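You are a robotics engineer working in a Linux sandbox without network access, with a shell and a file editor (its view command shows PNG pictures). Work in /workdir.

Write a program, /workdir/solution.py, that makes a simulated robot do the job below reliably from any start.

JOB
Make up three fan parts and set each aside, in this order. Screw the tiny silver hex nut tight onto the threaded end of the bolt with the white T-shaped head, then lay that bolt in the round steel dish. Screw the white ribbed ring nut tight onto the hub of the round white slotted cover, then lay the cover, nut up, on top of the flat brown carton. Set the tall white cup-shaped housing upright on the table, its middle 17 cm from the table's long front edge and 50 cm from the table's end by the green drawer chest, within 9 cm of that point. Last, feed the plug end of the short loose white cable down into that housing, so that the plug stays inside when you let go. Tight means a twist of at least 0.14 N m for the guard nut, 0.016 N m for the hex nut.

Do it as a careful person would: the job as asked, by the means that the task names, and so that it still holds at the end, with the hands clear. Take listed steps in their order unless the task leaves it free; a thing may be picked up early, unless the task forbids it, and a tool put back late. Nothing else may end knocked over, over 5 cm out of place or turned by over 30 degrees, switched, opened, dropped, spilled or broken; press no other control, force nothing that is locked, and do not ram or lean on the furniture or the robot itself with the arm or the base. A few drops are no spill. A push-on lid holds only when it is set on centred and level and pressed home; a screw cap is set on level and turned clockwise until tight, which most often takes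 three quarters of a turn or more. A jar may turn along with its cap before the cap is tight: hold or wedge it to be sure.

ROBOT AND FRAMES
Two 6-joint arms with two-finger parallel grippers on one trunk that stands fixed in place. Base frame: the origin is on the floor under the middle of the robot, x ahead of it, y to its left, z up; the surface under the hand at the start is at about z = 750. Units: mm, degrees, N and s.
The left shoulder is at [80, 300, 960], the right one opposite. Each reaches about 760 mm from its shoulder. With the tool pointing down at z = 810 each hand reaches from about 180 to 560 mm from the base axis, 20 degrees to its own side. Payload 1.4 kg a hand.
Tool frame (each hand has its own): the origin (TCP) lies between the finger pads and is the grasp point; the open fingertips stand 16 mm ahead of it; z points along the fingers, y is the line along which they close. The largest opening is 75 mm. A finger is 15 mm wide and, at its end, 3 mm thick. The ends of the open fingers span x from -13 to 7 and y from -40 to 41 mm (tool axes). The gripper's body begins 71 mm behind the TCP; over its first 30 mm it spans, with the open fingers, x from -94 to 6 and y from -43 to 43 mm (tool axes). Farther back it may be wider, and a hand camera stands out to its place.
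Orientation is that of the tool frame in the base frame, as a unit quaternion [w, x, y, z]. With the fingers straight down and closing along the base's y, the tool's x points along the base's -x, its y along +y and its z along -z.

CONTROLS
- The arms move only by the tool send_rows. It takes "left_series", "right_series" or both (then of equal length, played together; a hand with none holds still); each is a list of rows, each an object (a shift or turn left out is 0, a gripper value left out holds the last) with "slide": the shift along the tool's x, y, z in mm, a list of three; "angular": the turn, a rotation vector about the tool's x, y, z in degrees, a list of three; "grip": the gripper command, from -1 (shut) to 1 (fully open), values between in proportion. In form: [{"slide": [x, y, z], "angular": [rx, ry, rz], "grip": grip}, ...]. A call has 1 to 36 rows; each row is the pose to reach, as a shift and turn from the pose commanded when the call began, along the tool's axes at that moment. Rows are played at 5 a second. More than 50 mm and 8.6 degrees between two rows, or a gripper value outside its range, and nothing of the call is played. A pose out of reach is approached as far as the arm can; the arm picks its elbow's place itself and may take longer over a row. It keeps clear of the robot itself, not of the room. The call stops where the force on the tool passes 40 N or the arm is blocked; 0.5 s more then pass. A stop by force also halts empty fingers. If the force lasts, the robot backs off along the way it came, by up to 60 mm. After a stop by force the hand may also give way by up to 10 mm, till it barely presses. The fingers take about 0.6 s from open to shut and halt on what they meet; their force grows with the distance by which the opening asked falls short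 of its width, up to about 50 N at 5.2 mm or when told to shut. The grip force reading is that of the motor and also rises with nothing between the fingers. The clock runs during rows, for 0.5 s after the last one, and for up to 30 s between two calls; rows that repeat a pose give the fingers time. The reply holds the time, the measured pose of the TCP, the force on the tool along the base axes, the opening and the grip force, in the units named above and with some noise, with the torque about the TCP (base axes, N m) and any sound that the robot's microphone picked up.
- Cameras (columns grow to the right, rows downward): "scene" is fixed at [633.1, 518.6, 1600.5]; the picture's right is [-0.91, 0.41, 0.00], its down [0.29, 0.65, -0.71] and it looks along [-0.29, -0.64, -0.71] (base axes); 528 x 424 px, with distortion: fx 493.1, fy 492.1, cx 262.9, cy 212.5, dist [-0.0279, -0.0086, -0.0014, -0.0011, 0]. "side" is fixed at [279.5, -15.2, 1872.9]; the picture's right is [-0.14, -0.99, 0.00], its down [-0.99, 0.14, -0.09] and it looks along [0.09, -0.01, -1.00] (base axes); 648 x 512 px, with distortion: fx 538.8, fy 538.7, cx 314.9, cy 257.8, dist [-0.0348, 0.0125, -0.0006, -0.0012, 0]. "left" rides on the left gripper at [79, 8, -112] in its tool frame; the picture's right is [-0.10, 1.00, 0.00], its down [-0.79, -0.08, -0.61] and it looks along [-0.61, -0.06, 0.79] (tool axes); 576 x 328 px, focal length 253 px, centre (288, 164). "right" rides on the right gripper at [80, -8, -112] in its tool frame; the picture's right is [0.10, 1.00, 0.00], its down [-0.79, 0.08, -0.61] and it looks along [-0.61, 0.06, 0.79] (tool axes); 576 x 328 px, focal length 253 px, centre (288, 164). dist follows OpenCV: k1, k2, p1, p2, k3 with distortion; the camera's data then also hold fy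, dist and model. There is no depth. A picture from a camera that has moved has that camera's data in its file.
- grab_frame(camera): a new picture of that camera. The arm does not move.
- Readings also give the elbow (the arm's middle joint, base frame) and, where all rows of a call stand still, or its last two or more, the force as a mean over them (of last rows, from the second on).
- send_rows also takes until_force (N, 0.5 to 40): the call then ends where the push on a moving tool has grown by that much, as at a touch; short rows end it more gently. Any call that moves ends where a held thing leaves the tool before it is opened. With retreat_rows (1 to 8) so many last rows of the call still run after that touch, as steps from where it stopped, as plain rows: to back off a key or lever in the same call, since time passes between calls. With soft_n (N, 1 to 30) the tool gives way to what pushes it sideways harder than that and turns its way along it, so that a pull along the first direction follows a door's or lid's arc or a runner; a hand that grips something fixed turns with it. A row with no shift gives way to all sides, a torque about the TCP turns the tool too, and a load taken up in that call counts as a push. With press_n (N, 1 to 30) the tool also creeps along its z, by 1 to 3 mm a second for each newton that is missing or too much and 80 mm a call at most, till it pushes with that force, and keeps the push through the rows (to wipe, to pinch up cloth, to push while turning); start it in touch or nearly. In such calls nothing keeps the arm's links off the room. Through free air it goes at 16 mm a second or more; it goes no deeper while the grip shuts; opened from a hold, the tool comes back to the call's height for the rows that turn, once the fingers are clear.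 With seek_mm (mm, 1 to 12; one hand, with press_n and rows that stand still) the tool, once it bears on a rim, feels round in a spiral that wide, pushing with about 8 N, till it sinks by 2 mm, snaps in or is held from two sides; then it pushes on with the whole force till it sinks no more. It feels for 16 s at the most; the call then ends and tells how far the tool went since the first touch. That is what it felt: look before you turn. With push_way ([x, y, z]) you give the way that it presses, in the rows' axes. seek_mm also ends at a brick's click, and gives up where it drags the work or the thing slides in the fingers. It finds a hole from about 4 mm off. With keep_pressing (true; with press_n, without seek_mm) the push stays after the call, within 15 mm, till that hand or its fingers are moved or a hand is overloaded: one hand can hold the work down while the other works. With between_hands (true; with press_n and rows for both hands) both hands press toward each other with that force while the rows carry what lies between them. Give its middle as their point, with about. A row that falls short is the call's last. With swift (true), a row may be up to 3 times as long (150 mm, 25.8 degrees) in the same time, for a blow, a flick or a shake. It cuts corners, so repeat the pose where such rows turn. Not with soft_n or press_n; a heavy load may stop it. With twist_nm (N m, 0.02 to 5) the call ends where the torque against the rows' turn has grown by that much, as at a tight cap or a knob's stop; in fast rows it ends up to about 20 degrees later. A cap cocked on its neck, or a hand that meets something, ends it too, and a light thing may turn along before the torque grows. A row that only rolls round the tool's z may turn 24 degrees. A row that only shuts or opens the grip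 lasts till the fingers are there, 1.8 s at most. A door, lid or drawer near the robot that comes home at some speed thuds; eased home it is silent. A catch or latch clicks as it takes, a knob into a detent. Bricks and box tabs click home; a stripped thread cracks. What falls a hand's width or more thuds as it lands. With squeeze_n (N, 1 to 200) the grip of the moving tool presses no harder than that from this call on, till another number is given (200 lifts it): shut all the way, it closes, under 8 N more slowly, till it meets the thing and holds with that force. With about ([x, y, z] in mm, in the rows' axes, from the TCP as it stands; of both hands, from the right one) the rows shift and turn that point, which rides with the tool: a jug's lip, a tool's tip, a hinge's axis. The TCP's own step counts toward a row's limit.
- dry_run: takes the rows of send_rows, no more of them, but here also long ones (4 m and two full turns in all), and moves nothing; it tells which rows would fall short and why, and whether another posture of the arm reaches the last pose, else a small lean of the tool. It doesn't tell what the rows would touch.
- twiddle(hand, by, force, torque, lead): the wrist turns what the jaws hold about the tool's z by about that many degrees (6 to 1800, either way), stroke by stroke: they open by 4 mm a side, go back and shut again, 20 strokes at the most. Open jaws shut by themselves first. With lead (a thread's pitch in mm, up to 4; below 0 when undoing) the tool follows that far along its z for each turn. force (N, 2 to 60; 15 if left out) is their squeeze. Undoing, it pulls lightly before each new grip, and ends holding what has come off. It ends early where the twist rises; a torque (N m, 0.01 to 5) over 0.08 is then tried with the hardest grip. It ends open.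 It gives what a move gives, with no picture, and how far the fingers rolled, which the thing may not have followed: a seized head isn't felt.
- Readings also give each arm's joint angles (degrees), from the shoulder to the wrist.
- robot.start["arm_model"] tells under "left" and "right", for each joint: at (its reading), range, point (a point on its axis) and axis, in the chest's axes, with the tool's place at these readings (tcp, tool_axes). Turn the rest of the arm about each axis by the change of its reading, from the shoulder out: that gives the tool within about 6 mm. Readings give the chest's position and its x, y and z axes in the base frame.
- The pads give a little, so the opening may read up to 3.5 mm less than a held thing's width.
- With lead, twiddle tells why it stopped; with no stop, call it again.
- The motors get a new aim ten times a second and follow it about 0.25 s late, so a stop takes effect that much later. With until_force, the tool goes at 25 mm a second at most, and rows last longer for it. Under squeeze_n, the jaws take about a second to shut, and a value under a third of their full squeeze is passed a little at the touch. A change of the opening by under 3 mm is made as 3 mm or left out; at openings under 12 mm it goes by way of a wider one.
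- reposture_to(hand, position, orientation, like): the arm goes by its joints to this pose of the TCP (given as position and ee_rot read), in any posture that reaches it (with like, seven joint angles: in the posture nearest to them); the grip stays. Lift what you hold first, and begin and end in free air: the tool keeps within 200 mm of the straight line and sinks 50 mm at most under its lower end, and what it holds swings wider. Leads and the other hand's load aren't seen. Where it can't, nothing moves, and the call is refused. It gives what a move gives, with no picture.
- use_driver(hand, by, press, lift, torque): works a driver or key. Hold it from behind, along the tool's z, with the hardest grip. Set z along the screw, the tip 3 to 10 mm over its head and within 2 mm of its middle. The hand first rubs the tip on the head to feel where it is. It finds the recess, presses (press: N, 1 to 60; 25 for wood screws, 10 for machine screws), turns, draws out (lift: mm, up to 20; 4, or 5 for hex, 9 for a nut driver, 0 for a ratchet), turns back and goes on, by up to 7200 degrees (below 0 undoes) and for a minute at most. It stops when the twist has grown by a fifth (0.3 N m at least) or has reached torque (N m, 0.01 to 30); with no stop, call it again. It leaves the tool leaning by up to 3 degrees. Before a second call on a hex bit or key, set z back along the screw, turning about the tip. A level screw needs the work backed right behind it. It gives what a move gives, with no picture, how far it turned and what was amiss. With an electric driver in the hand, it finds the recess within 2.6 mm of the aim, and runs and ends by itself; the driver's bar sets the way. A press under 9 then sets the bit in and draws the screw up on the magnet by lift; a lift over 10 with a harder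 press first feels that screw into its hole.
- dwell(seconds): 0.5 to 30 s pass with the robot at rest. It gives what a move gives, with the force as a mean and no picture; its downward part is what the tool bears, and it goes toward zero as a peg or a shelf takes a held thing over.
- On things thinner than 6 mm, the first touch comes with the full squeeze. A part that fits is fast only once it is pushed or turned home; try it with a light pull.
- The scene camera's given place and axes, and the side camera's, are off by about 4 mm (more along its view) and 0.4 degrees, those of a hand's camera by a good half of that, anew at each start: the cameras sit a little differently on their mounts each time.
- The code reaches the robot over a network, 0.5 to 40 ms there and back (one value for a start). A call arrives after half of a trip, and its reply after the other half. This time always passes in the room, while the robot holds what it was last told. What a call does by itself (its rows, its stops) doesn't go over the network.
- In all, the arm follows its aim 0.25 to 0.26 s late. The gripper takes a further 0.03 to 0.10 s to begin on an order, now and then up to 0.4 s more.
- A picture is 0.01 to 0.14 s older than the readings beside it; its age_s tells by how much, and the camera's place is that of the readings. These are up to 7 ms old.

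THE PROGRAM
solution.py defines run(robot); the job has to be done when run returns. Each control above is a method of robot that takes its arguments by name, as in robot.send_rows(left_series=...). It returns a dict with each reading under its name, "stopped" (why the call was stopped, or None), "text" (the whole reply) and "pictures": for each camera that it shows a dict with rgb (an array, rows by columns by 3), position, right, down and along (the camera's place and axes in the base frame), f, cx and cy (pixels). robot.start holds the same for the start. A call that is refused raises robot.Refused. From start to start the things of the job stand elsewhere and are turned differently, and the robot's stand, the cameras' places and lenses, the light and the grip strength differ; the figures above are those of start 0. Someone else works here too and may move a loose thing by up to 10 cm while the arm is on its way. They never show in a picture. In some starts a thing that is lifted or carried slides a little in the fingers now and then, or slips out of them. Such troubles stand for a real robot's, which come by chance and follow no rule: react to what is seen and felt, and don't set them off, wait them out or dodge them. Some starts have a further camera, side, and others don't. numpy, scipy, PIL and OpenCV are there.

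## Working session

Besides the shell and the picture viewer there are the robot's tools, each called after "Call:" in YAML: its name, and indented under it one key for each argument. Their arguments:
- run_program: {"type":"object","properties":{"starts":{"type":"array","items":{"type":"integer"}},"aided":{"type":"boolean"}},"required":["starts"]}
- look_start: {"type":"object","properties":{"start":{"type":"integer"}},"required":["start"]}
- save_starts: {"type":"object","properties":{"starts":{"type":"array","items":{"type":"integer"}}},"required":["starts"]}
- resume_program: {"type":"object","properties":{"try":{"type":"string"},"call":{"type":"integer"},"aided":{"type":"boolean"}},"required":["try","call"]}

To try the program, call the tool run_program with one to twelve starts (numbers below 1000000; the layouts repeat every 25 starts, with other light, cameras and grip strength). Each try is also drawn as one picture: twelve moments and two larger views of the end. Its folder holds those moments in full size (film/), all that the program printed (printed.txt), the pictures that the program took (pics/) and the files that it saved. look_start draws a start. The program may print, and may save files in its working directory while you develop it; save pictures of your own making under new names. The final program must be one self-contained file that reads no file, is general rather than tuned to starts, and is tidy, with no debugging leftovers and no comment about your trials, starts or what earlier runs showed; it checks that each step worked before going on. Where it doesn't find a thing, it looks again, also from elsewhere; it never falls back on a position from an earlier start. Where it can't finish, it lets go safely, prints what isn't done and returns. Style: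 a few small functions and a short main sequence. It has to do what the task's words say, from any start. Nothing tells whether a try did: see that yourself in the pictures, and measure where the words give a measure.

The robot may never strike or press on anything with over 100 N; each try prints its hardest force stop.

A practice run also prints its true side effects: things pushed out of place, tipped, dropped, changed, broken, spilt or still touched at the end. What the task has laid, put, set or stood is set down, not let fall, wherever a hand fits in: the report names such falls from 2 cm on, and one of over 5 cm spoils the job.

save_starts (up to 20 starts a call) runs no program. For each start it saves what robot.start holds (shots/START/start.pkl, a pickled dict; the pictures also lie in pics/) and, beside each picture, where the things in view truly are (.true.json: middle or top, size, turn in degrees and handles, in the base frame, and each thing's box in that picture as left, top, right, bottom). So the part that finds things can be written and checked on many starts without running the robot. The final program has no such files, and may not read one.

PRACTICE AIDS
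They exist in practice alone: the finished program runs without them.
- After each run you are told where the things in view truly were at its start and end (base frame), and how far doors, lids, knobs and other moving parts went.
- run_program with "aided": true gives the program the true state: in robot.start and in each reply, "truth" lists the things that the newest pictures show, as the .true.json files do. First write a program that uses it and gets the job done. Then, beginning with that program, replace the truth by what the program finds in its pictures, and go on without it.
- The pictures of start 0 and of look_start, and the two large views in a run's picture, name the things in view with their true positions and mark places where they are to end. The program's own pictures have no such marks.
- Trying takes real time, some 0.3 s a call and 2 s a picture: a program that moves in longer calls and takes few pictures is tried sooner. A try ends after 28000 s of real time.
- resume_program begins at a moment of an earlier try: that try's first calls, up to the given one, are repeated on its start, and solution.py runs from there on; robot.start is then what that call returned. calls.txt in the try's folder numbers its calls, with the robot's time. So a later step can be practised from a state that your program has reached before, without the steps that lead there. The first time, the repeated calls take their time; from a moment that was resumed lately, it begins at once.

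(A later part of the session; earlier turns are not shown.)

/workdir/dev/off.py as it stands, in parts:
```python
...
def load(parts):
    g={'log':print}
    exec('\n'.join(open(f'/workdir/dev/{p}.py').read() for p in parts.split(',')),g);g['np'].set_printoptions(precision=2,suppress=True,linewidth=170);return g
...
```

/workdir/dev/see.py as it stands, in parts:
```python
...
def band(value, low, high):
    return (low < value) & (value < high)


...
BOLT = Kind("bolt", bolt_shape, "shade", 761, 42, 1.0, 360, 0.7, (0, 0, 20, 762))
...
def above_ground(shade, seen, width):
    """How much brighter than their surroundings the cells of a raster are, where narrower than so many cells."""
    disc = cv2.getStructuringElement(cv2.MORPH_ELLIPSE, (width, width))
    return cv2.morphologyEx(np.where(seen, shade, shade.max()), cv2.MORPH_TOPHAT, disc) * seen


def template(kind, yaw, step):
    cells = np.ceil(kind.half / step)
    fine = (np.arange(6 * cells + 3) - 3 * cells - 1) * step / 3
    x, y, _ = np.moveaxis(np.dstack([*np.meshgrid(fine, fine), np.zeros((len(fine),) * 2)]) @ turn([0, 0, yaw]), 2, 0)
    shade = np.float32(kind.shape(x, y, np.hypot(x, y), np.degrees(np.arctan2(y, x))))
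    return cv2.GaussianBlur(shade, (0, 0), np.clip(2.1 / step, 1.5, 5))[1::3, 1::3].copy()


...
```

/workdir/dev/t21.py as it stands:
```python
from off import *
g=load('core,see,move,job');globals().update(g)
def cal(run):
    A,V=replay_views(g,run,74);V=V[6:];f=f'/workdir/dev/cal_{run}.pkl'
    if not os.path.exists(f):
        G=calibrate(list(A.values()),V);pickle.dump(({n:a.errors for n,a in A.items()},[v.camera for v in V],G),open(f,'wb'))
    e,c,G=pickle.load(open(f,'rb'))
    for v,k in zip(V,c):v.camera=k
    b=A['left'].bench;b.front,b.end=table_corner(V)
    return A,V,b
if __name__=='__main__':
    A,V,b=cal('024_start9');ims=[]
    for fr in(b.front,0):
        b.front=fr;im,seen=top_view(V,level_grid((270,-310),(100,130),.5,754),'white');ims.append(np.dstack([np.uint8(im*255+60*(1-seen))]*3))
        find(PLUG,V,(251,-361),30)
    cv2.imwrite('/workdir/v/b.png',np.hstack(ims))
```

```bash
cd /workdir/dev; cat job.py; cat t47.py; cat t31.py; cat x3.py
```

```text
# ---------------------------------------------------------------- the hex nut and the bolt

SHANK = np.array([[36, 0, -8], [9, 0, -5.2]])  # its tip, and its root near the head, in the lying bolt's axes
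NUT_PADS = np.array([2.5, 0, 11])              # where the nut's lower face is between the fingers while it is run down
FIRST_ROLL, LAST_ROLL = -80, 100
HEX_ROLL = -20                                 # farther back than this, the two grippers' bodies would touch


def axis_frame(arm, tip, root):
    """A frame at the tip of a thread, z into it, turned so that the arm can roll far both ways."""
    z, x = (root - tip) / norm(root - tip), -heading(arm.outward(pose(tip)))
    y = np.cross(z, x) / norm(np.cross(z, x))
    return pose(tip, np.c_[np.cross(y, z), y, z])


def on_axis(axis, point, height, roll):
    """The tool pose that puts one of its points on a thread's axis, at a height above the tip."""
    return axis @ pose([0, 0, -height], turn([0, 0, roll])) @ pose(-np.asarray(point))


def can_roll(arm, axis, heights, least=12):
    frames = [on_axis(axis, NUT_PADS, height, roll) for height in heights for roll in range(FIRST_ROLL, LAST_ROLL + 1, 45)]
    return all(first_clear(arm, [frame], least=least) is not None for frame in frames)


def roll_about(arm, axis):
    return bearing(axis[:3, :3].T @ arm.aimed[:3, 0])


def roll_to(arm, axis, point, height, start, end, pace=8):
    rolls = np.linspace(start, end, int(abs(end - start) / pace) + 2)[1:]
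    arm.play(arm.trace([on_axis(axis, point, height, roll) for roll in rolls]))


def present_bolt(bench):
    """Hold the bolt, shank up, where the right hand can work on it."""
    left, right = bench.arms
    for inward, y, z, lean in product((70, 40, 100, 0), (-120, -150, -180), (870, 890), (80, 72)):
        point = np.array([bench.front + inward, y, z])
        frame = pose(point, downward(left.outward(pose(point)), lean))
        axis = axis_frame(right, *apply(frame @ left.load.held, SHANK))
        if first_clear(left, [frame], (0, -15), least=12) is not None and can_roll(right, axis, (40, -15)):
            log('station', point, lean)  #DEV
            left.travel(frame)
            return left.settle(frame, 5, 1)
    raise Trouble("there is no room to put the nut on")


def sight_shank(bench, point):
    """Find the shank's axis from several sides, and the views that it took."""
    left, right = bench.arms
    ends, views = apply(left.tool @ left.load.held, SHANK), []
    for roll in (100, 50, -50, 0):
        right.travel(on_axis(axis_frame(right, *ends), point, 32, roll))
        views.append(View(right))
    pixels = np.array([shank_pixels(view, ends) for view in views])
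    tip, root = (crossing(views, pixels[:, end], [1, 1, 1, 4]) for end in (0, 1))
    log('shank', tip - ends[0], norm(tip - root), np.degrees((root - tip) / norm(root - tip) - (ends[1] - ends[0]) / 27.1), [v.pixels(tip) - p[0] for v, p in zip(views, pixels)])  #DEV
    if norm(tip - ends[0]) > 20 or not 20 < norm(tip - root) < 36:
        raise Trouble("the bolt's shank is not where it should be")
    return inverse(left.tool) @ axis_frame(right, tip, root), views


def start_hex_nut(bench):
    """Set the nut on the shank, turn it back and then on, and pull to feel that it has caught."""
    left, right = bench.arms
    shank, views = sight_shank(bench, [2.5, 0, 16])
    nut = seen_in_hand(right, NUT_FACE, views) + [0, 0, 5]
    axis = left.tool @ shank @ pose([1.5, 0, 0])  # the hand gives way outward as it presses
    def apart():
        return -apply(inverse(left.tool @ shank) @ right.tool, nut)[2]
    right.settle(on_axis(axis, nut, 7, 0), 1.0)
    log('nut', nut, right.load.held[:3, 3], apply(inverse(left.tool @ shank) @ right.tool, nut))  #DEV
    right.glide(on_axis(axis, nut, -9, 0), 2.5)
    log('pressed', apply(inverse(left.tool @ shank) @ right.tool, nut), tr('hex nut'), tr('wing bolt'))  #DEV
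    roll_to(right, axis, nut, -9, 0, FIRST_ROLL)
    roll_to(right, axis, nut, -9, FIRST_ROLL, LAST_ROLL)
    pressed = apart()
    log('turned', apply(inverse(left.tool @ shank) @ right.tool, nut), tr('hex nut'), tr('wing bolt'))  #DEV
    right.glide(on_axis(axis, nut, 14, LAST_ROLL), 3)
    log('pulled', apply(inverse(left.tool @ shank) @ right.tool, nut), tr('hex nut'), tr('wing bolt'))  #DEV
    if apart() - pressed > 5:
        right.glide(on_axis(axis, nut, 32, LAST_ROLL), 10)
        raise Trouble("the hex nut did not catch")
    right.glide(on_axis(axis, nut, -3, LAST_ROLL), 3)
    right.load = None
    return shank


def turn_hex_nut(bench, shank):
    """Turn the nut on by one stroke. A tight nut stays behind, and its corners prise the fingers apart: returns if it did."""
    left, right = bench.arms
    right.grip(28)
    axis, height = left.tool @ shank, -2 - min(bench.hex_turned / 360, 5)
    roll = roll_about(right, axis)
    right.play(right.line(on_axis(axis, NUT_PADS, 20, roll), 12))
    roll_to(right, axis, NUT_PADS, 20, roll, HEX_ROLL)
    right.settle(on_axis(axis, NUT_PADS, 12, HEX_ROLL), 2, 2)
    lowered = right.line(on_axis(axis, NUT_PADS, height, HEX_ROLL), 5)
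    right.play(lowered + right.wiggle(lowered[-1], 0.8, 4))
    right.grip(0, squeeze_n=25)
    log('regrip', bench.hex_turned, right.opening, apply(inverse(left.tool @ shank) @ right.tool, NUT_PADS), right.moment, tr('hex nut'), tr('wing bolt'))  #DEV
    if not 7.5 < right.opening < 13:
        raise Trouble("the fingers missed the hex nut on the bolt")
    step, narrowest = LAST_ROLL - HEX_ROLL if bench.hex_turned < 1650 else 15, right.opening
    for roll in range(HEX_ROLL, LAST_ROLL, step):
        roll_to(right, axis, NUT_PADS, height, roll, roll + step, 6)
        bench.hex_turned, narrowest = bench.hex_turned + step, min(narrowest, right.opening)
        if step == 15: log('    ', bench.hex_turned, right.opening, round(right.moment @ axis[:3, 2], 2), tr('hex nut'))  #DEV
        if step == 15 and right.opening > narrowest + 0.5 > 8:
            return True
    return False


def fit_hex_nut(bench):
    left, right = bench.arms
    loose = not bench.hex_turned and bench.finds(HEX_NUT)
    take(left, BOLT)
    if loose:
        take(right, HEX_NUT)
    park(right)
    present_bolt(bench)
    shank = start_hex_nut(bench) if loose else sight_shank(bench, NUT_PADS)[0]
    for _ in range(26):
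        if turn_hex_nut(bench, shank) and turn_hex_nut(bench, shank):
            back_off(right)
            log('done', tr('hex nut'), tr('wing bolt'))  #DEV
            return
    raise Trouble("the hex nut does not get tight")


def back_off(arm):
    """Open the fingers and draw the hand back."""
    arm.grip(min(arm.opening + 22, 75))
    here = arm.aimed
    ways = [here @ pose([0, 0, -50]), shifted(here, 50 * UP), here @ pose([0, 0, -25]), here]
    arm.glide(next((frame for frame in ways if arm.solve(frame, arm.angles, 0.4) is not None), here), 12)


def bolt_in_dish(arm):
    """Look into the dish from where the hand is, or else from elsewhere."""
    bench, point = arm.bench, arm.bench.place_of(DISH)[:3, 3]
    for swerve in (None, 0, 30, -30):
        for view in [located_view(arm)] if swerve is None else look_from(arm, point, swerve):
            if bench.notice(DISH, [view], point) and contrast_in_dish(view, bench.places[DISH]) > 0.6:
                log('contrast', contrast_in_dish(view, bench.places[DISH]))  #DEV
                return True
    return False


def dish_release(arm, dish):
    """A pose that lays the bolt on the dish's floor: as upright as the reach allows, and rolled if the camera needs room."""
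    def release(roll, lean, swerve):
        yaw = arm.outward(dish) + swerve
        axes = downward(yaw, lean) @ turn([0, 0, roll])
        middle = axes @ [-11, 0, 13] + (6 + lean / 5) * heading(yaw)
        lowest = min(axes[2] @ corner for corner in product((8, -5), (24, -24), (18,)))
        return pose(np.r_[(dish[:3, 3] - middle)[:2], TABLE + 9 - lowest], axes)
    for margin, rolls in ((1.0, [0]), (0.6, [0, 40, -40])):
        frames = (release(*choice) for choice in product(rolls, range(10, 66, 5), (0, 20, -20)))
        frame = first_clear(arm, frames, (HOVER, -8), least=4, margin=margin)
        if frame is not None:
            return frame
    return None


def lay_bolt_in_dish(bench):
    def plan(dish, arms):
        for arm in arms:
            frame = dish_release(arm, dish)
            if frame is not None:
                return arm, frame
        raise Unreachable("the dish is out of reach")
    arm, _ = plan(bench.place_of(DISH), bench.arms)
    if not bench.left.load and bolt_in_dish(arm):
        return
    if not arm.load:
        park(arm)
        put_aside(arm.other, np.array([bench.front + 60, -60]))
        take(arm, BOLT)
    approach(bench, DISH, lambda dish: plan(dish, [arm]))
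    lay_down(*plan(bench.places[DISH], [arm]))
    if not bolt_in_dish(arm):
        raise Trouble("the bolt is not to be seen in the dish")


# ---------------------------------------------------------------- the ring nut and the cover

def hub_axis(arm, cover):
    tip = np.r_[cover[:2, 3], 780]
    return axis_frame(arm, tip, tip - UP)


def workable(arm, cover, least):
    return can_roll(arm, hub_axis(arm, cover), (50, 0), least) and can_roll(arm, hub_axis(arm, cover), (-52,), -99)


def over_hub(arm, point, roll):
    """Hover over the cover with a point of the tool on the hub's axis. Returns that axis."""
    def plan(cover):
        if not workable(arm, cover, 4):
            raise Unreachable("there is no room to turn the ring nut")
        return arm, on_axis(hub_axis(arm, cover), point, -12, roll)
    approach(arm.bench, COVER, plan)
    return hub_axis(arm, arm.bench.places[COVER])


def cover_unmoved(before, after, axis):
    """Whether two pictures of a hand's camera show the cover's slots at the same place."""
    after.camera = before.camera
    grid = level_grid(axis[:2, 3], 50, 1, COVER.height)
    (first, seen), (second, _) = before.sample(grid, "shade"), after.sample(grid, "shade")
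    seen &= band(norm((grid - axis[:3, 3])[..., :2], axis=2), 28, 48)
    log('likeness', seen.sum(), np.corrcoef(first[seen], second[seen])[0, 1])  #DEV
    return np.corrcoef(first[seen], second[seen])[0, 1] > 0.6


def start_ring_nut(bench):
    """Set the nut on the hub, give it half a turn, and lift it to see that the cover comes along."""
    arm, cover = bench.right, bench.places[COVER]
    nut = seen_in_hand(arm, RING_HOLE, [View(arm)]) + [0, 0, RING_NUT.height - TABLE]
    axis = over_hub(arm, nut, FIRST_ROLL)
    if norm(gap(cover, bench.places[COVER])) < 12:  # it was seen better before the nut hid it
        axis = hub_axis(arm, cover)
    axis = axis @ pose([2, 0, 0])  # the hand gives way outward as it presses
    def st(t): log(t, apply(inverse(axis) @ arm.tool, nut), arm.force, round(arm.moment[2], 2), tr('guard nut'), tr('front cover'))  #DEV
    arm.settle(on_axis(axis, nut, 8, FIRST_ROLL), 1.2)
    st('above')  #DEV
    arm.settle(on_axis(axis, nut, -7, FIRST_ROLL), tries=1)
    st('on')  #DEV
    arm.glide(on_axis(axis, nut, -16, FIRST_ROLL), 4)
    roll_to(arm, axis, nut, -16, FIRST_ROLL, LAST_ROLL)
    st('turned')  #DEV
    arm.glide(on_axis(axis, nut, -5, LAST_ROLL), 6)
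    resting = View(arm)
    arm.glide(on_axis(axis, nut, 22, LAST_ROLL), 6)
    st('lifted')  #DEV
    if not cover_unmoved(resting, View(arm), axis):
        arm.glide(on_axis(axis, nut, 45, LAST_ROLL), 10)
        raise Trouble("the ring nut did not catch")
    arm.glide(on_axis(axis, nut, -10, LAST_ROLL), 4)
    arm.load = None


def press_down(arm, axis, height, force):
    """Push on the gripped nut with about this force. Returns the height that it took to aim at."""
    idle = arm.force[2]
    for depth in range(14, 50, 5):
        arm.glide(on_axis(axis, PAD, height - depth, FIRST_ROLL), 5)
        if arm.force[2] - idle > force:
            break
    return height - depth


def run_ring_nut_down(bench):
    """Turn the nut on by half turns, pressing so that the table holds the cover, until the twist is well over tight."""
    arm = bench.right
    for _ in range(10):
        arm.grip(72)
        axis, height = hub_axis(arm, bench.places[COVER]), 4 - min(bench.ring_turned / 120, 5)
        roll_to(arm, axis, PAD, height + 4, LAST_ROLL, FIRST_ROLL - 8)
        roll_to(arm, axis, PAD, height + 4, FIRST_ROLL - 8, FIRST_ROLL)
        idle = arm.moment[2]
        cover = find(COVER._replace(least=0.4), [View(arm)], axis[:3, 3], 30)
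        if cover is None:
            raise Trouble("the cover is not under the hand")
        bench.places[COVER], axis = cover, hub_axis(arm, cover)
        arm.settle(on_axis(axis, PAD, height, FIRST_ROLL), tries=1)
        arm.grip(0, squeeze_n=200)
        log('regrip', bench.ring_turned, arm.opening, idle, apply(inverse(axis) @ arm.tool, PAD), tr('guard nut'), tr('front cover'))  #DEV
        if not 38 < arm.opening < 52:
            raise Trouble("the fingers missed the ring nut on the hub")
        pressed, twists = press_down(arm, axis, height, 11 if bench.ring_turned < 500 else 18), [0]
        for roll in range(FIRST_ROLL, LAST_ROLL, 30):
            roll_to(arm, axis, PAD, pressed, roll, roll + 30)
            bench.ring_turned += 30
            twists.append(arm.moment[2] - idle)
            log('   ', bench.ring_turned, round(twists[-1], 2), pressed, arm.force, tr('guard nut'), tr('front cover'))  #DEV
            if bench.ring_turned > 640 and min(twists[-2:]) > 0.2:
                return arm.glide(on_axis(axis, PAD, height, roll + 30), 8)
        arm.glide(on_axis(axis, PAD, height, LAST_ROLL), 8)
    raise Trouble("the ring nut does not get tight")


def fit_ring_nut(bench):
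    arm = bench.right
    park(bench.left)
    look_at(arm, HOUSING)
    if not workable(arm, look_at(arm, COVER), 14):
        bring_near(arm, COVER, lambda cover: workable(arm, cover, 25))
        look_at(arm, COVER)
    if not bench.ring_turned and bench.finds(RING_NUT):
        take(arm, RING_NUT)
        start_ring_nut(bench)
    else:
        arm.glide(on_axis(over_hub(arm, PAD, LAST_ROLL), PAD, 8, LAST_ROLL), 10)
    run_ring_nut_down(bench)
    back_off(arm)


def lay_cover_on_carton(bench):
    park(bench.right)
    carton = look_at(bench.left, CARTON)
    targets = [apply(carton, [x, 0, COVER.height - TABLE]) for x in (0, -20, 20, -40, 40)]
    try:
        arm = move(bench, COVER, targets)
    except Unreachable:
        move(bench, COVER, bench.spots(COVER, np.array([bench.front + 90, 0]))[:12:4])
        arm = move(bench, COVER, targets)
    views = look_from(arm, bench.places[COVER][:3, 3])
    cover = find(COVER._replace(height=targets[0][2]), views, targets[0], 120)
    if cover is None or beside(CARTON, carton, cover[None, :3, 3] + [[0, 30, 0], [0, -30, 0]]).max() > 0:
        bench.places[COVER][2, 3] = COVER.height
        raise Trouble("the cover is not on the carton")


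# ---------------------------------------------------------------- the housing and the cable

def stand_housing(bench):
    goal = np.array([bench.front + 170, bench.end - 500])
    park(bench.left)
    if norm(look_at(bench.right, HOUSING)[:2, 3] - goal) > 72:
        spots = [spot for spot in bench.spots(HOUSING, goal, 8) if norm(spot[:2] - goal) < 56]
        arm = move(bench, HOUSING, spots[::3] or [np.r_[goal, HOUSING.height]])
        if norm(look_at(arm, HOUSING)[:2, 3] - goal) > 72:
            raise Trouble("the housing does not stand at its place")


PLUG_DROP = 155  # about how far the plug's tip hangs below fingers that hold the cable's other end


def cable_grasps(arm, picks):
    """Poses that grip the cable at one of these points of it, each with the cable's own pose there."""
    points = arm.bench.cable
    for pick, about, lean in product(picks, (180, 0), (0, 12, 24)):
        yaw = bearing(points[min(pick + 2, len(points) - 1)] - points[max(pick - 2, 0)])
        place = pose(points[pick], turn([0, 0, yaw]))
        grasp = pose(points[pick], downward(yaw + about, lean)) @ pose(-PAD)
        fingers = apply(grasp, [[0, 0, 0], [0, 0, -42], [-40, 0, -42]]) * [1, 1, 0] + (TABLE + 55) * UP
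        if arm.bench.room(fingers).min() > 48 and first_clear(arm, [grasp], (HOVER, -8)) is not None:
            yield grasp, place


def grip_cable(arm, grasp, place):
    hover(arm, grasp, GRIPS[CABLE].opening)
    grid = apply(place, level_grid((0, 0), (20, 34), 1, 0))
    across = slender(*located_view(arm).sample(grid, CABLE.layer), 19, 0.35)[:, 14:27].mean(1)
    log('cable there', np.nonzero(across > 0.5)[0] - 34)  #DEV
    if across.max() < 0.5:
        raise Trouble("the cable is no longer where it was")
    aside = place[:3, 1] * min(np.nonzero(across > 0.5)[0] - 34, key=abs)
    grasp, place = shifted(grasp, aside), shifted(place, aside)
    land(arm, grasp, 4)
    arm.grip(0, squeeze_n=200)
    log('holding cable', arm.opening)  #DEV
    if not GRIPS[CABLE].least < arm.opening < GRIPS[CABLE].most:
        raise Trouble("the fingers missed the cable")
    arm.load = Load(CABLE, inverse(arm.tool) @ place, arm.tool, np.zeros((1, 4)))
    del arm.bench.places[CABLE]
    arm.bench.cable = np.zeros((0, 3))
    arm.glide(shifted(grasp, HOVER * UP), 12)


def lay_cable_out(arm):
    """Draw the cable, by its plug end, onto the open table."""
    middle = np.array([arm.bench.front + 135, arm.bench.end - 790, CABLE.height])
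    for grasp, place in cable_grasps(arm, range(3, min(len(arm.bench.cable), 19), 3)):
        frames = (pose(middle - 80 * heading(way), turn([0, 0, way])) @ inverse(place) @ grasp for way in (90, -90, 60, -60, 0))
        release = first_clear(arm, frames, (HOVER, -8))
        if release is not None:
            grip_cable(arm, grasp, place)
            set_down(arm, release)
            arm.bench.places[CABLE] = pose(middle)
            return
    raise Unreachable("the cable is out of reach")


def take_cable(arm):
    """Grip the cable near its bare end."""
    for _ in range(3):
        look_at(arm, CABLE)
        count = len(arm.bench.cable)
        for grasp, place in cable_grasps(arm, [count - 6] if count > CABLE_POINTS else []):
            return grip_cable(arm, grasp, place)
        lay_cable_out(arm)
    raise Trouble("the cable's end is not to be reached")


def dangling(arm, point, lean, roll):
    """The hand's pose at a point, rolled so that its camera sees what hangs from the fingers."""
    return pose(point, downward(arm.outward(pose(point)), lean) @ turn([0, 0, roll]))


def below_hand(arm, frame):
    """About where the plug's tip hangs: the stiff cable leaves the fingers sideways and then bends down."""
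    return frame[:3, 3] - 50 * (frame @ arm.load.held)[:3, 0] * [1, 1, 0] + 8 * heading(arm.outward(frame)) - PLUG_DROP * UP


def against(arm, backdrop, height, lean, roll):
    """The hand's pose at which its camera sees the plug in front of this point of the table."""
    frame = dangling(arm, np.r_[backdrop, height], lean, roll)
    camera = (frame @ arm.mount)[:3, 3]
    behind = meet_level(pose(camera), below_hand(arm, frame) - camera)
    return dangling(arm, np.r_[2 * backdrop - behind[:2], height], lean, roll)


def hanging_plug(arm, views):
    """Where the plug's tip hangs, in the tool's axes. The cable is what stays white while the table passes behind it."""
    masks = []
    for view in views:
        tool = view.camera @ inverse(arm.mount)
        grid = apply(pose(below_hand(arm, tool), turn([0, 0, arm.outward(tool)])), level_grid((0, 0), 45, 1, 0))
        masks.append(cv2.dilate(slender(*view.sample(grid, CABLE.layer), 27), np.ones((9, 9))))
    count, labels, sizes, _ = cv2.connectedComponentsWithStats(np.uint8(np.median(masks, 0)))
    if count < 2 or sizes[1:, cv2.CC_STAT_AREA].max() < 150:
        raise Trouble("the plug is not to be seen below the hand")
    points = grid[labels == 1 + sizes[1:, cv2.CC_STAT_AREA].argmax()]
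    remote = norm(view.pixels(points) - view.pixels(tool[:3, 3]), axis=1)
    tip = points[remote > remote.max() - 8].mean(0)
    log('plug tip', len(points), tip, tip - below_hand(arm, tool), tool[:3, 3], tr('cable plug'))  #DEV
    return apply(inverse(tool), tip)


def steady_view(arm, frame):
    arm.travel(frame)
    arm.grip(0)
    return View(arm)


def lower_cable(arm, above, top):
    """Lower the plug into the housing, then the fingers to its mouth, and let go."""
    lows = (pose(np.r_[(3 * top + above[:3, 3])[:2] / 4, z], above[:3, :3]) for z in range(885, 940, 10))
    low = first_clear(arm, lows)
    if low is None:
        raise Unreachable("the fingers don't get down to the housing")
    arm.glide(shifted(above, -110 * UP), 6)
    arm.glide(low, 6)
    log('low', arm.tool[:3, 3], arm.opening, tr('cable plug'))  #DEV
    if arm.opening < GRIPS[CABLE].least:
        raise Trouble("the cable has slipped from the fingers")
    arm.grip(30)
    arm.load = None
    arm.glide(shifted(low, 130 * UP), 10)


def feed_cable(bench):
    """Let the cable hang from its bare end, see where the plug is, and lower that to the housing's floor."""
    arm = bench.right
    stand_housing(bench)
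    take_cable(arm)
    top, roll = np.r_[bench.places[HOUSING][:2, 3], HOUSING.bulk[3] + PLUG_DROP + 35], np.copysign(90, arm.angles[5])
    farthest = top + 40 * heading(arm.outward(pose(top)))
    lean = next((lean for lean in range(28, 66, 6) if arm.solve(dangling(arm, farthest, lean, roll)) is not None), 66)
    backdrops = np.array([bench.front, bench.end]) + [(150, -790), (110, -740), (160, -690)]
    tip = hanging_plug(arm, [steady_view(arm, against(arm, backdrop, top[2], lean, roll)) for backdrop in backdrops])
    axes = dangling(arm, top, lean, roll)[:3, :3]
    offset = axes @ tip * [1, 1, 0]
    view = steady_view(arm, pose(top - offset, axes))
    log('over', lean, top, tr('cable plug'), tr('motor cowl'))  #DEV
    if bench.notice(HOUSING, [view], top) and norm(bench.places[HOUSING][:2, 3] - top[:2]) > 20:
        raise Trouble("the housing is no longer where it was")
    lower_cable(arm, pose(top - offset, axes), top)
    stand_housing(bench)
    if bench.search(arm, CABLE, (top, 130)):
        raise Trouble("the cable lies beside the housing")
    log('end', tr('cable plug'), tr('motor cowl'))  #DEV


# ---------------------------------------------------------------- the job

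def recover(bench):
    """After a mishap: note where a dropped thing may lie, set down what is still held and draw the hands back."""
    for arm in (bench.right, bench.left):
        if arm.load and arm.opening < GRIPS[arm.load.kind].least:
            kind, arm.load = arm.load.kind, None
            bench.places[kind] = pose(np.r_[arm.tool[:2, 3], kind.height])
        if not arm.load:
            back_off(arm)
    for arm in (bench.right, bench.left):
        if not arm.load or arm.load.kind in (BOLT, HEX_NUT):
            park(arm)
    for arm in (bench.right, bench.left):
        put_aside(arm)
        park(arm)


def attempt(bench, step, tries=6):
    for _ in range(tries):
        try:
            step(bench)
            return True
        except (Trouble, bench.robot.Refused) as trouble:
            print(f"{step.__name__}: {trouble}")
            log('TROUBLE', step.__name__, trouble)  #DEV
        for _ in range(3):
            try:
                recover(bench)
                break
            except (Trouble, bench.robot.Refused) as trouble:
                print(f"recover: {trouble}")
                log('TROUBLE recover', trouble)  #DEV
    return False


STEPS = {fit_hex_nut: "screw the hex nut onto the bolt", lay_bolt_in_dish: "lay the bolt in the dish",
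         fit_ring_nut: "screw the ring nut onto the cover", lay_cover_on_carton: "lay the cover on the carton",
         stand_housing: "stand the housing at its place", feed_cable: "feed the plug into the housing"}


def run(robot):
    bench = Bench(robot)
    left_to_do = dict(STEPS)
    if attempt(bench, Bench.survey, 2):
        for step in STEPS:
            if not attempt(bench, step):
                break
            del left_to_do[step]
    print("Not done: " + "; ".join(left_to_do.values()) if left_to_do else "The job is done.")
"cache top views (bolt plane) of surveys and searches"
from t31 import *
import re,glob
OUT=[]
def add(tag,b,V,centre,half,true):
    grid=level_grid(centre[:2],np.add(half,42),1.0,761);im,seen=top_view(V,grid,'shade');gr,_=top_view(V,grid,'green')
    OUT.append((tag,grid[0,0],np.float16(im),seen>0,np.float16(gr),true))
g['log']=lambda *a:None
for run in ['032_start138','032_start133','032_start131','032_start128','031_start134','031_start127','030_start107','030_start119','028_start122','028_start111']:
    b,V=bench(run);p=b.places[BOLT][:3,3].copy();add(run+' survey',b,V,*WORK_AREA,p)
    add(run+' 76',b,[view_at(b,run,76)],p,125,p)
    if run=='032_start138':
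        p=np.array([323.3,-97.2,761])
        for n in (116,119,122,124,137,140,143,146):add(f'{run} {n}',b,[view_at(b,run,n)],p,125,p)
        calls=pickle.load(open(f'../runs/{run}/rec.pkl','rb'))[1]
        for lo,hi in((147,166),(200,219)):add(f'{run} search{lo}',b,[view_at(b,run,n) for n in range(lo,hi+1) if calls[n-1][0]=='grab_frame'],*WORK_AREA,p)
    if run=='032_start131':
        for n,p in ((90,(382,21)),(153,(365,-107)),(155,(365,-107)),(170,(379,-25)),(341,(378,-28)),(388,(386,-61))):add(f'{run} {n}',b,[view_at(b,run,n)],np.array(p),125,np.r_[p,761])
    print(run,flush=True)
pickle.dump(OUT,open('bolt_views.pkl','wb'))
from t21 import *
def bench(run):
    A,V,b0=cal(run);e,c,G=pickle.load(open(f'cal_{run}.pkl','rb'))
    b=Bench.__new__(Bench);b.robot=b0.robot;b.places={};b.front,b.end=b0.front,b0.end;b.cable=np.zeros((0,3));b.clutter=covered_points(V,b.front);b.robot.dry_run=lambda **k:{"text":""};b.grain=G;b.arms=b.left,b.right=A['left'],A['right'];b.hex_turned=b.ring_turned=None
    for a in b.arms:a.bench=b;a.errors=e[a.name];a.fixes=[(v.angles,v.camera) for v in V if v.arm is a]
    for k in SEARCH_ORDER:b.notice(k,V,*WORK_AREA)
    return b,V
def view_at(b,run,call,locate=True):
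    st,calls=pickle.load(open(f'/workdir/runs/{run}/rec.pkl','rb'))
    d=[c[2] for c in calls[:call] if 'time' in c[2]][-1]
    for a in b.arms:a.note(d)
    b.robot.grab_frame=lambda camera:calls[call-1][2];a=getattr(b,calls[call-1][1]['camera'])
    return located_view(a) if locate else View(a)
if __name__=='__main__':
    b,V=bench('028_start111');print(V[-1].truth['steel screw dish'])
    b,V=bench('028_start122');v=view_at(b,'028_start122',76);p=b.places[BOLT][:3,3]
    for L in('white','shade'):find(BOLT._replace(layer=L),[v],p,10)
    b.notice(BOLT,[v],p)
    grid=level_grid(p[:2],60,.3,761);cv2.imwrite('/workdir/v/a.png',np.uint8(np.hstack([top_view([v],grid,'white')[0]*255,np.exp(top_view([v],grid,'shade')[0]).clip(0,255)])))
# rehearsal of the recovery: the fingers open by themselves on the way
PLAN={1:[(BOLT,1),(RING_NUT,1)],3:[(HEX_NUT,1),(HOUSING,2)],6:[('station',3),(CABLE,3)],8:[(HEX_NUT,3),(COVER,2)],
      13:[(BOLT,4),(RING_NUT,2)],14:[(HOUSING,1)],15:[(CABLE,1)],23:[]}
COUNT={}
def due(what):
    COUNT[what]=COUNT.get(what,0)+1
    return (what,COUNT[what]) in PLAN[layout()]
_play=Arm.play
def let_fall(arm,first):
    log('REHEARSED DROP',arm.load.kind.name,arm.tool[:3,3])
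    _play(arm,first);_play(arm,first[-1:]*4,min(arm.opening+14,75));_play(arm,first[-1:]*5,0)
    log('   dropped at',arm.tool[:3,3],arm.opening)
    for a in arm.bench.arms:a.adrift=True
    raise Trouble('rehearsed: the held thing left the tool')
def play(arm,postures,opening=None,**o):
    if arm.load and opening is None and len(postures)>4 and due(arm.load.kind):
        let_fall(arm,postures[:len(postures)*2//3])
    _play(arm,postures,opening,**o)
Arm.play=play
_turn=turn_hex_nut
def turn_hex_nut(bench,shank):
    if due('station'):
        back_off(bench.right);let_fall(bench.left,[bench.left.angles_at(bench.left.aim)])
    return _turn(bench,shank)
```

```bash
cd /workdir/dev; cat > t48.py <<'EOF'
import pickle,numpy as np,cv2
D=pickle.load(open('bolt_views.pkl','rb'))
tiles=[]
for tag,o,im,seen,gr,p in D:
    x,y=np.int32(np.round(p[:2]-o[:2]))
    im=np.float32(im);c=cv2.getRectSubPix(im,(100,100),(float(x),float(y)))
    t=np.uint8(np.clip(np.exp(c),0,255));t=cv2.resize(t,None,fx=1.6,fy=1.6)
    cv2.putText(t,tag[9:],(2,12),0,.4,255);tiles.append(t)
while len(tiles)%8:tiles.append(tiles[0]*0)
cv2.imwrite('/workdir/v/a.png',np.vstack([np.hstack(tiles[i:i+8]) for i in range(0,len(tiles),8)]))
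print(len(D))
EOF
python3 t48.py
```

```text
36
```

View /workdir/v/a.png

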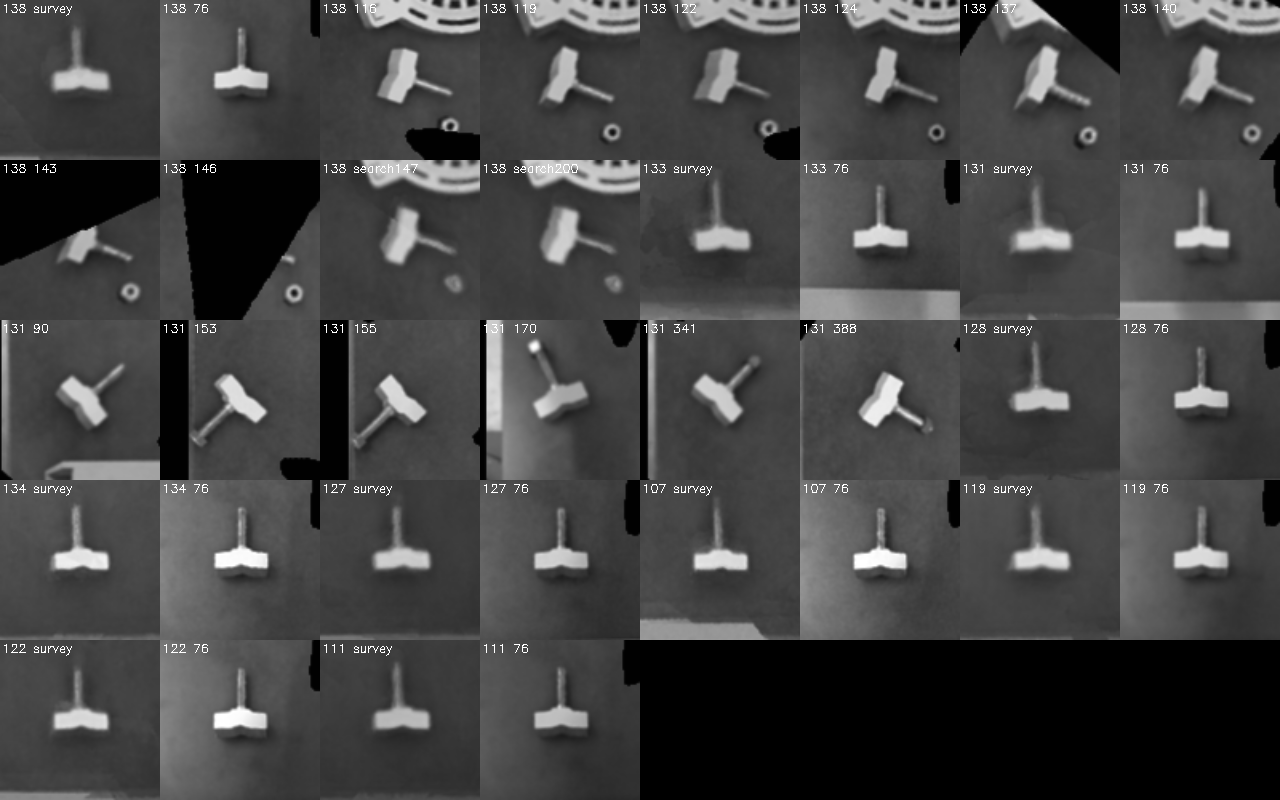

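```bash
cd /workdir/dev; cat > t49.py <<'EOF'
import pickle,numpy as np,cv2,sys
g={};exec(open('core.py').read()+open('see.py').read(),g);globals().update(g)
D=pickle.load(open('bolt_views.pkl','rb'))
def sums(v,p):return cv2.matchTemplate(v,p,cv2.TM_CCORR)
def ncc(image,seen,pattern,window):
    pattern=pattern*window
    count=np.maximum(sums(seen,window),1);mean=sums(image,window)/count
    spread=np.maximum(sums(image**2,window)-count*mean**2,1e-4*window.sum())
    total,energy=sums(seen,pattern),sums(seen,pattern**2)
    common,own=sums(image,pattern)-mean*total,np.maximum(energy-total**2/count,1e-2)
    shown=np.minimum(count/window.sum()+.2,energy/(pattern**2).sum())
    return common/np.sqrt(own*spread)*np.clip(common/own/.3,0,1)*np.minimum(shown/.7,1)
def W(f,yaw):return np.float32(template(BOLT._replace(shape=f),yaw,1)>.5)
full=lambda x,y,r,a:np.ones_like(x)
tight=lambda x,y,r,a:((abs(y)<25)&band(x,-14,15))|((abs(y)<11)&band(x,0,43))
headw=lambda x,y,r,a:((abs(y)<25)&band(x,-14,15))
shankw=lambda x,y,r,a:((abs(y)<10)&band(x,12,43))
variants={'old':lambda s:s['full'],'tight':lambda s:s['tight'],'min':lambda s:np.minimum(s['head'],s['shank']),'mean':lambda s:(s['head']+s['shank'])/2}
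print(' '*26,*[f'{k:>22}' for k in variants])
for tag,o,im,seen,gr,p in D:
    seen=np.float32(seen);im=np.minimum(np.expm1(above_ground(np.float32(im),seen,31))/2,1)
    best={k:None for k in variants}
    for yaw in range(0,360,10):
        pat=template(BOLT,yaw,1)
        s={k:ncc(im,seen,pat,W(f,yaw)) for k,f in dict(full=full,tight=tight,head=headw,shank=shankw).items()}
        for k,f in variants.items():best[k]=f(s) if best[k] is None else np.maximum(best[k],f(s))
    Y,X=np.mgrid[:best['old'].shape[0],:best['old'].shape[1]]+42;X=X+o[0];Y=Y+o[1]
    d=np.hypot(X-p[0],Y-p[1]);out=[]
    for k in variants:
        f=np.where(d>25,best[k],-1);i=np.unravel_index(f.argmax(),f.shape)
        out.append(f'{best[k][d<8].max():.2f}/{f[i]:.2f} {X[i]:5.0f},{Y[i]:5.0f}')
    print(f'{tag:26}',*[f'{s:>22}' for s in out],flush=True)
EOF
time python3 t49.py
```

```text
                                              old                  tight                    min                   mean
032_start138 survey         0.95/0.79   817,  419  0.93/0.81   410, -348  0.90/0.68   643, -491  0.91/0.69   643, -491
032_start138 76             0.95/0.61   373,  113  0.94/0.64   375,  114  0.84/0.40   339,  121  0.89/0.57   373,  111
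032_start138 116            0.52/0.72   435,  -63  0.82/0.68   435,  -63  0.81/0.48   418,  -60  0.83/0.55   431,  -71
032_start138 119            0.56/0.51   411,  -55  0.86/0.58   442,  -40  0.85/0.56   410,  -55  0.86/0.59   410,  -54
032_start138 122            0.53/0.41   303, -195  0.82/0.49   393, -222  0.77/0.48   360, -216  0.79/0.49   360, -216
032_start138 124            0.54/0.74   421,  -62  0.90/0.71   420,  -61  0.87/0.47   413,  -65  0.88/0.60   416,  -69
032_start138 137            0.62/0.55   315, -137  0.81/0.69   311, -145  0.80/0.67   308, -143  0.83/0.73   313, -144
032_start138 140            0.59/0.44   293, -175  0.85/0.63   293, -175  0.83/0.47   297, -176  0.87/0.48   295, -181
032_start138 143            0.76/0.66   411,  -54  0.83/0.60   411,  -57  0.80/0.57   410,  -53  0.82/0.58   410,  -54
032_start138 146            0.02/0.63   407, -162  0.06/0.69   409, -174  0.00/0.53   409,  -54  0.28/0.60   409, -155
032_start138 search147      0.56/0.81   645, -490  0.88/0.83   408, -353  0.85/0.67   643, -491  0.87/0.68   643, -491
032_start138 search200      0.56/0.84   729, -294  0.85/0.82   729, -294  0.83/0.69   644, -491  0.86/0.69   643, -491
032_start133 survey         0.91/0.83   292, -163  0.89/0.83   292, -163  0.86/0.59   774, -307  0.88/0.68   775, -306
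032_start133 76             0.82/0.70   443,  200  0.95/0.66   448,  198  0.85/0.57   451,  199  0.89/0.58   451,  199
032_start131 survey         0.92/0.76   745, -537  0.90/0.76   395, -487  0.87/0.64   566, -534  0.89/0.65   566, -534
032_start131 76             0.95/0.67   512,   61  0.95/0.62   518,   63  0.84/0.48   520,   61  0.88/0.51   518,   62
032_start131 90             0.87/0.75   507,  -85  0.90/0.69   507,  -85  0.86/0.42   501,  -84  0.87/0.58   367,   62
032_start131 153            0.92/0.30   430, -232  0.90/0.38   337,  -85  0.86/0.27   339,  -85  0.87/0.36   330,  -71
032_start131 155            0.93/0.44   456, -225  0.91/0.48   474, -216  0.87/0.41   476, -220  0.89/0.43   475, -221
032_start131 170            0.86/0.58   348,   65  0.85/0.67   343,   68  0.73/0.45   341,   71  0.75/0.50   342,   68
032_start131 341            0.93/0.83   406,   75  0.91/0.79   406,   75  0.88/0.60   412,   73  0.89/0.62   408,   75
032_start131 388            0.90/0.68   505,   58  0.87/0.62   507,   64  0.87/0.41   506,   56  0.87/0.45   506,   56
032_start128 survey         0.93/0.71   681, -400  0.91/0.74   326,  437  0.89/0.58   681, -408  0.89/0.65   679, -406
032_start128 76             0.95/0.63   424,  203  0.94/0.65   447,  202  0.84/0.43   411,  211  0.89/0.53   449,  203
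031_start134 survey         0.93/0.84   591, -523  0.92/0.80   816, -360  0.89/0.64   655, -441  0.89/0.69   740, -348
031_start134 76             0.93/0.59   385,  165  0.92/0.63   381,  166  0.82/0.40   351,  172  0.86/0.53   375,  163
031_start127 survey         0.93/0.83   441, -254  0.91/0.82   441, -254  0.87/0.68   639, -495  0.88/0.69   639, -495
031_start127 76             0.95/0.58   396,  112  0.94/0.61   445,  111  0.83/0.41   394,  119  0.88/0.52   440,  112
030_start107 survey         0.94/0.75   202, -416  0.93/0.80   204, -416  0.86/0.61   464,  237  0.89/0.62   464,  237
030_start107 76             0.93/0.63   319,   60  0.92/0.66   317,   61  0.81/0.45   213,   72  0.85/0.53   343,   57
030_start119 survey         0.93/0.79   478, -279  0.91/0.82   478, -279  0.89/0.63   542,  364  0.89/0.64   542,  364
030_start119 76             0.95/0.68   404,  165  0.95/0.68   398,  164  0.89/0.42   387,  171  0.91/0.57   414,  162
028_start122 survey         0.95/0.67   760, -420  0.94/0.72   759, -418  0.87/0.61   680, -397  0.89/0.68   680, -397
028_start122 76             0.93/0.63   216,  118  0.92/0.65   320,  113  0.83/0.50   214,  118  0.86/0.52   213,  117
028_start111 survey         0.94/0.80   410, -282  0.92/0.82   410, -282  0.89/0.62   634, -446  0.90/0.68   570, -549
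028_start111 76             0.95/0.65   376,  160  0.94/0.66   371,  160  0.84/0.42   338,  169  0.88/0.56   386,  157
real	1m27.508s
user	1m26.834s
sys	0m0.758s
```

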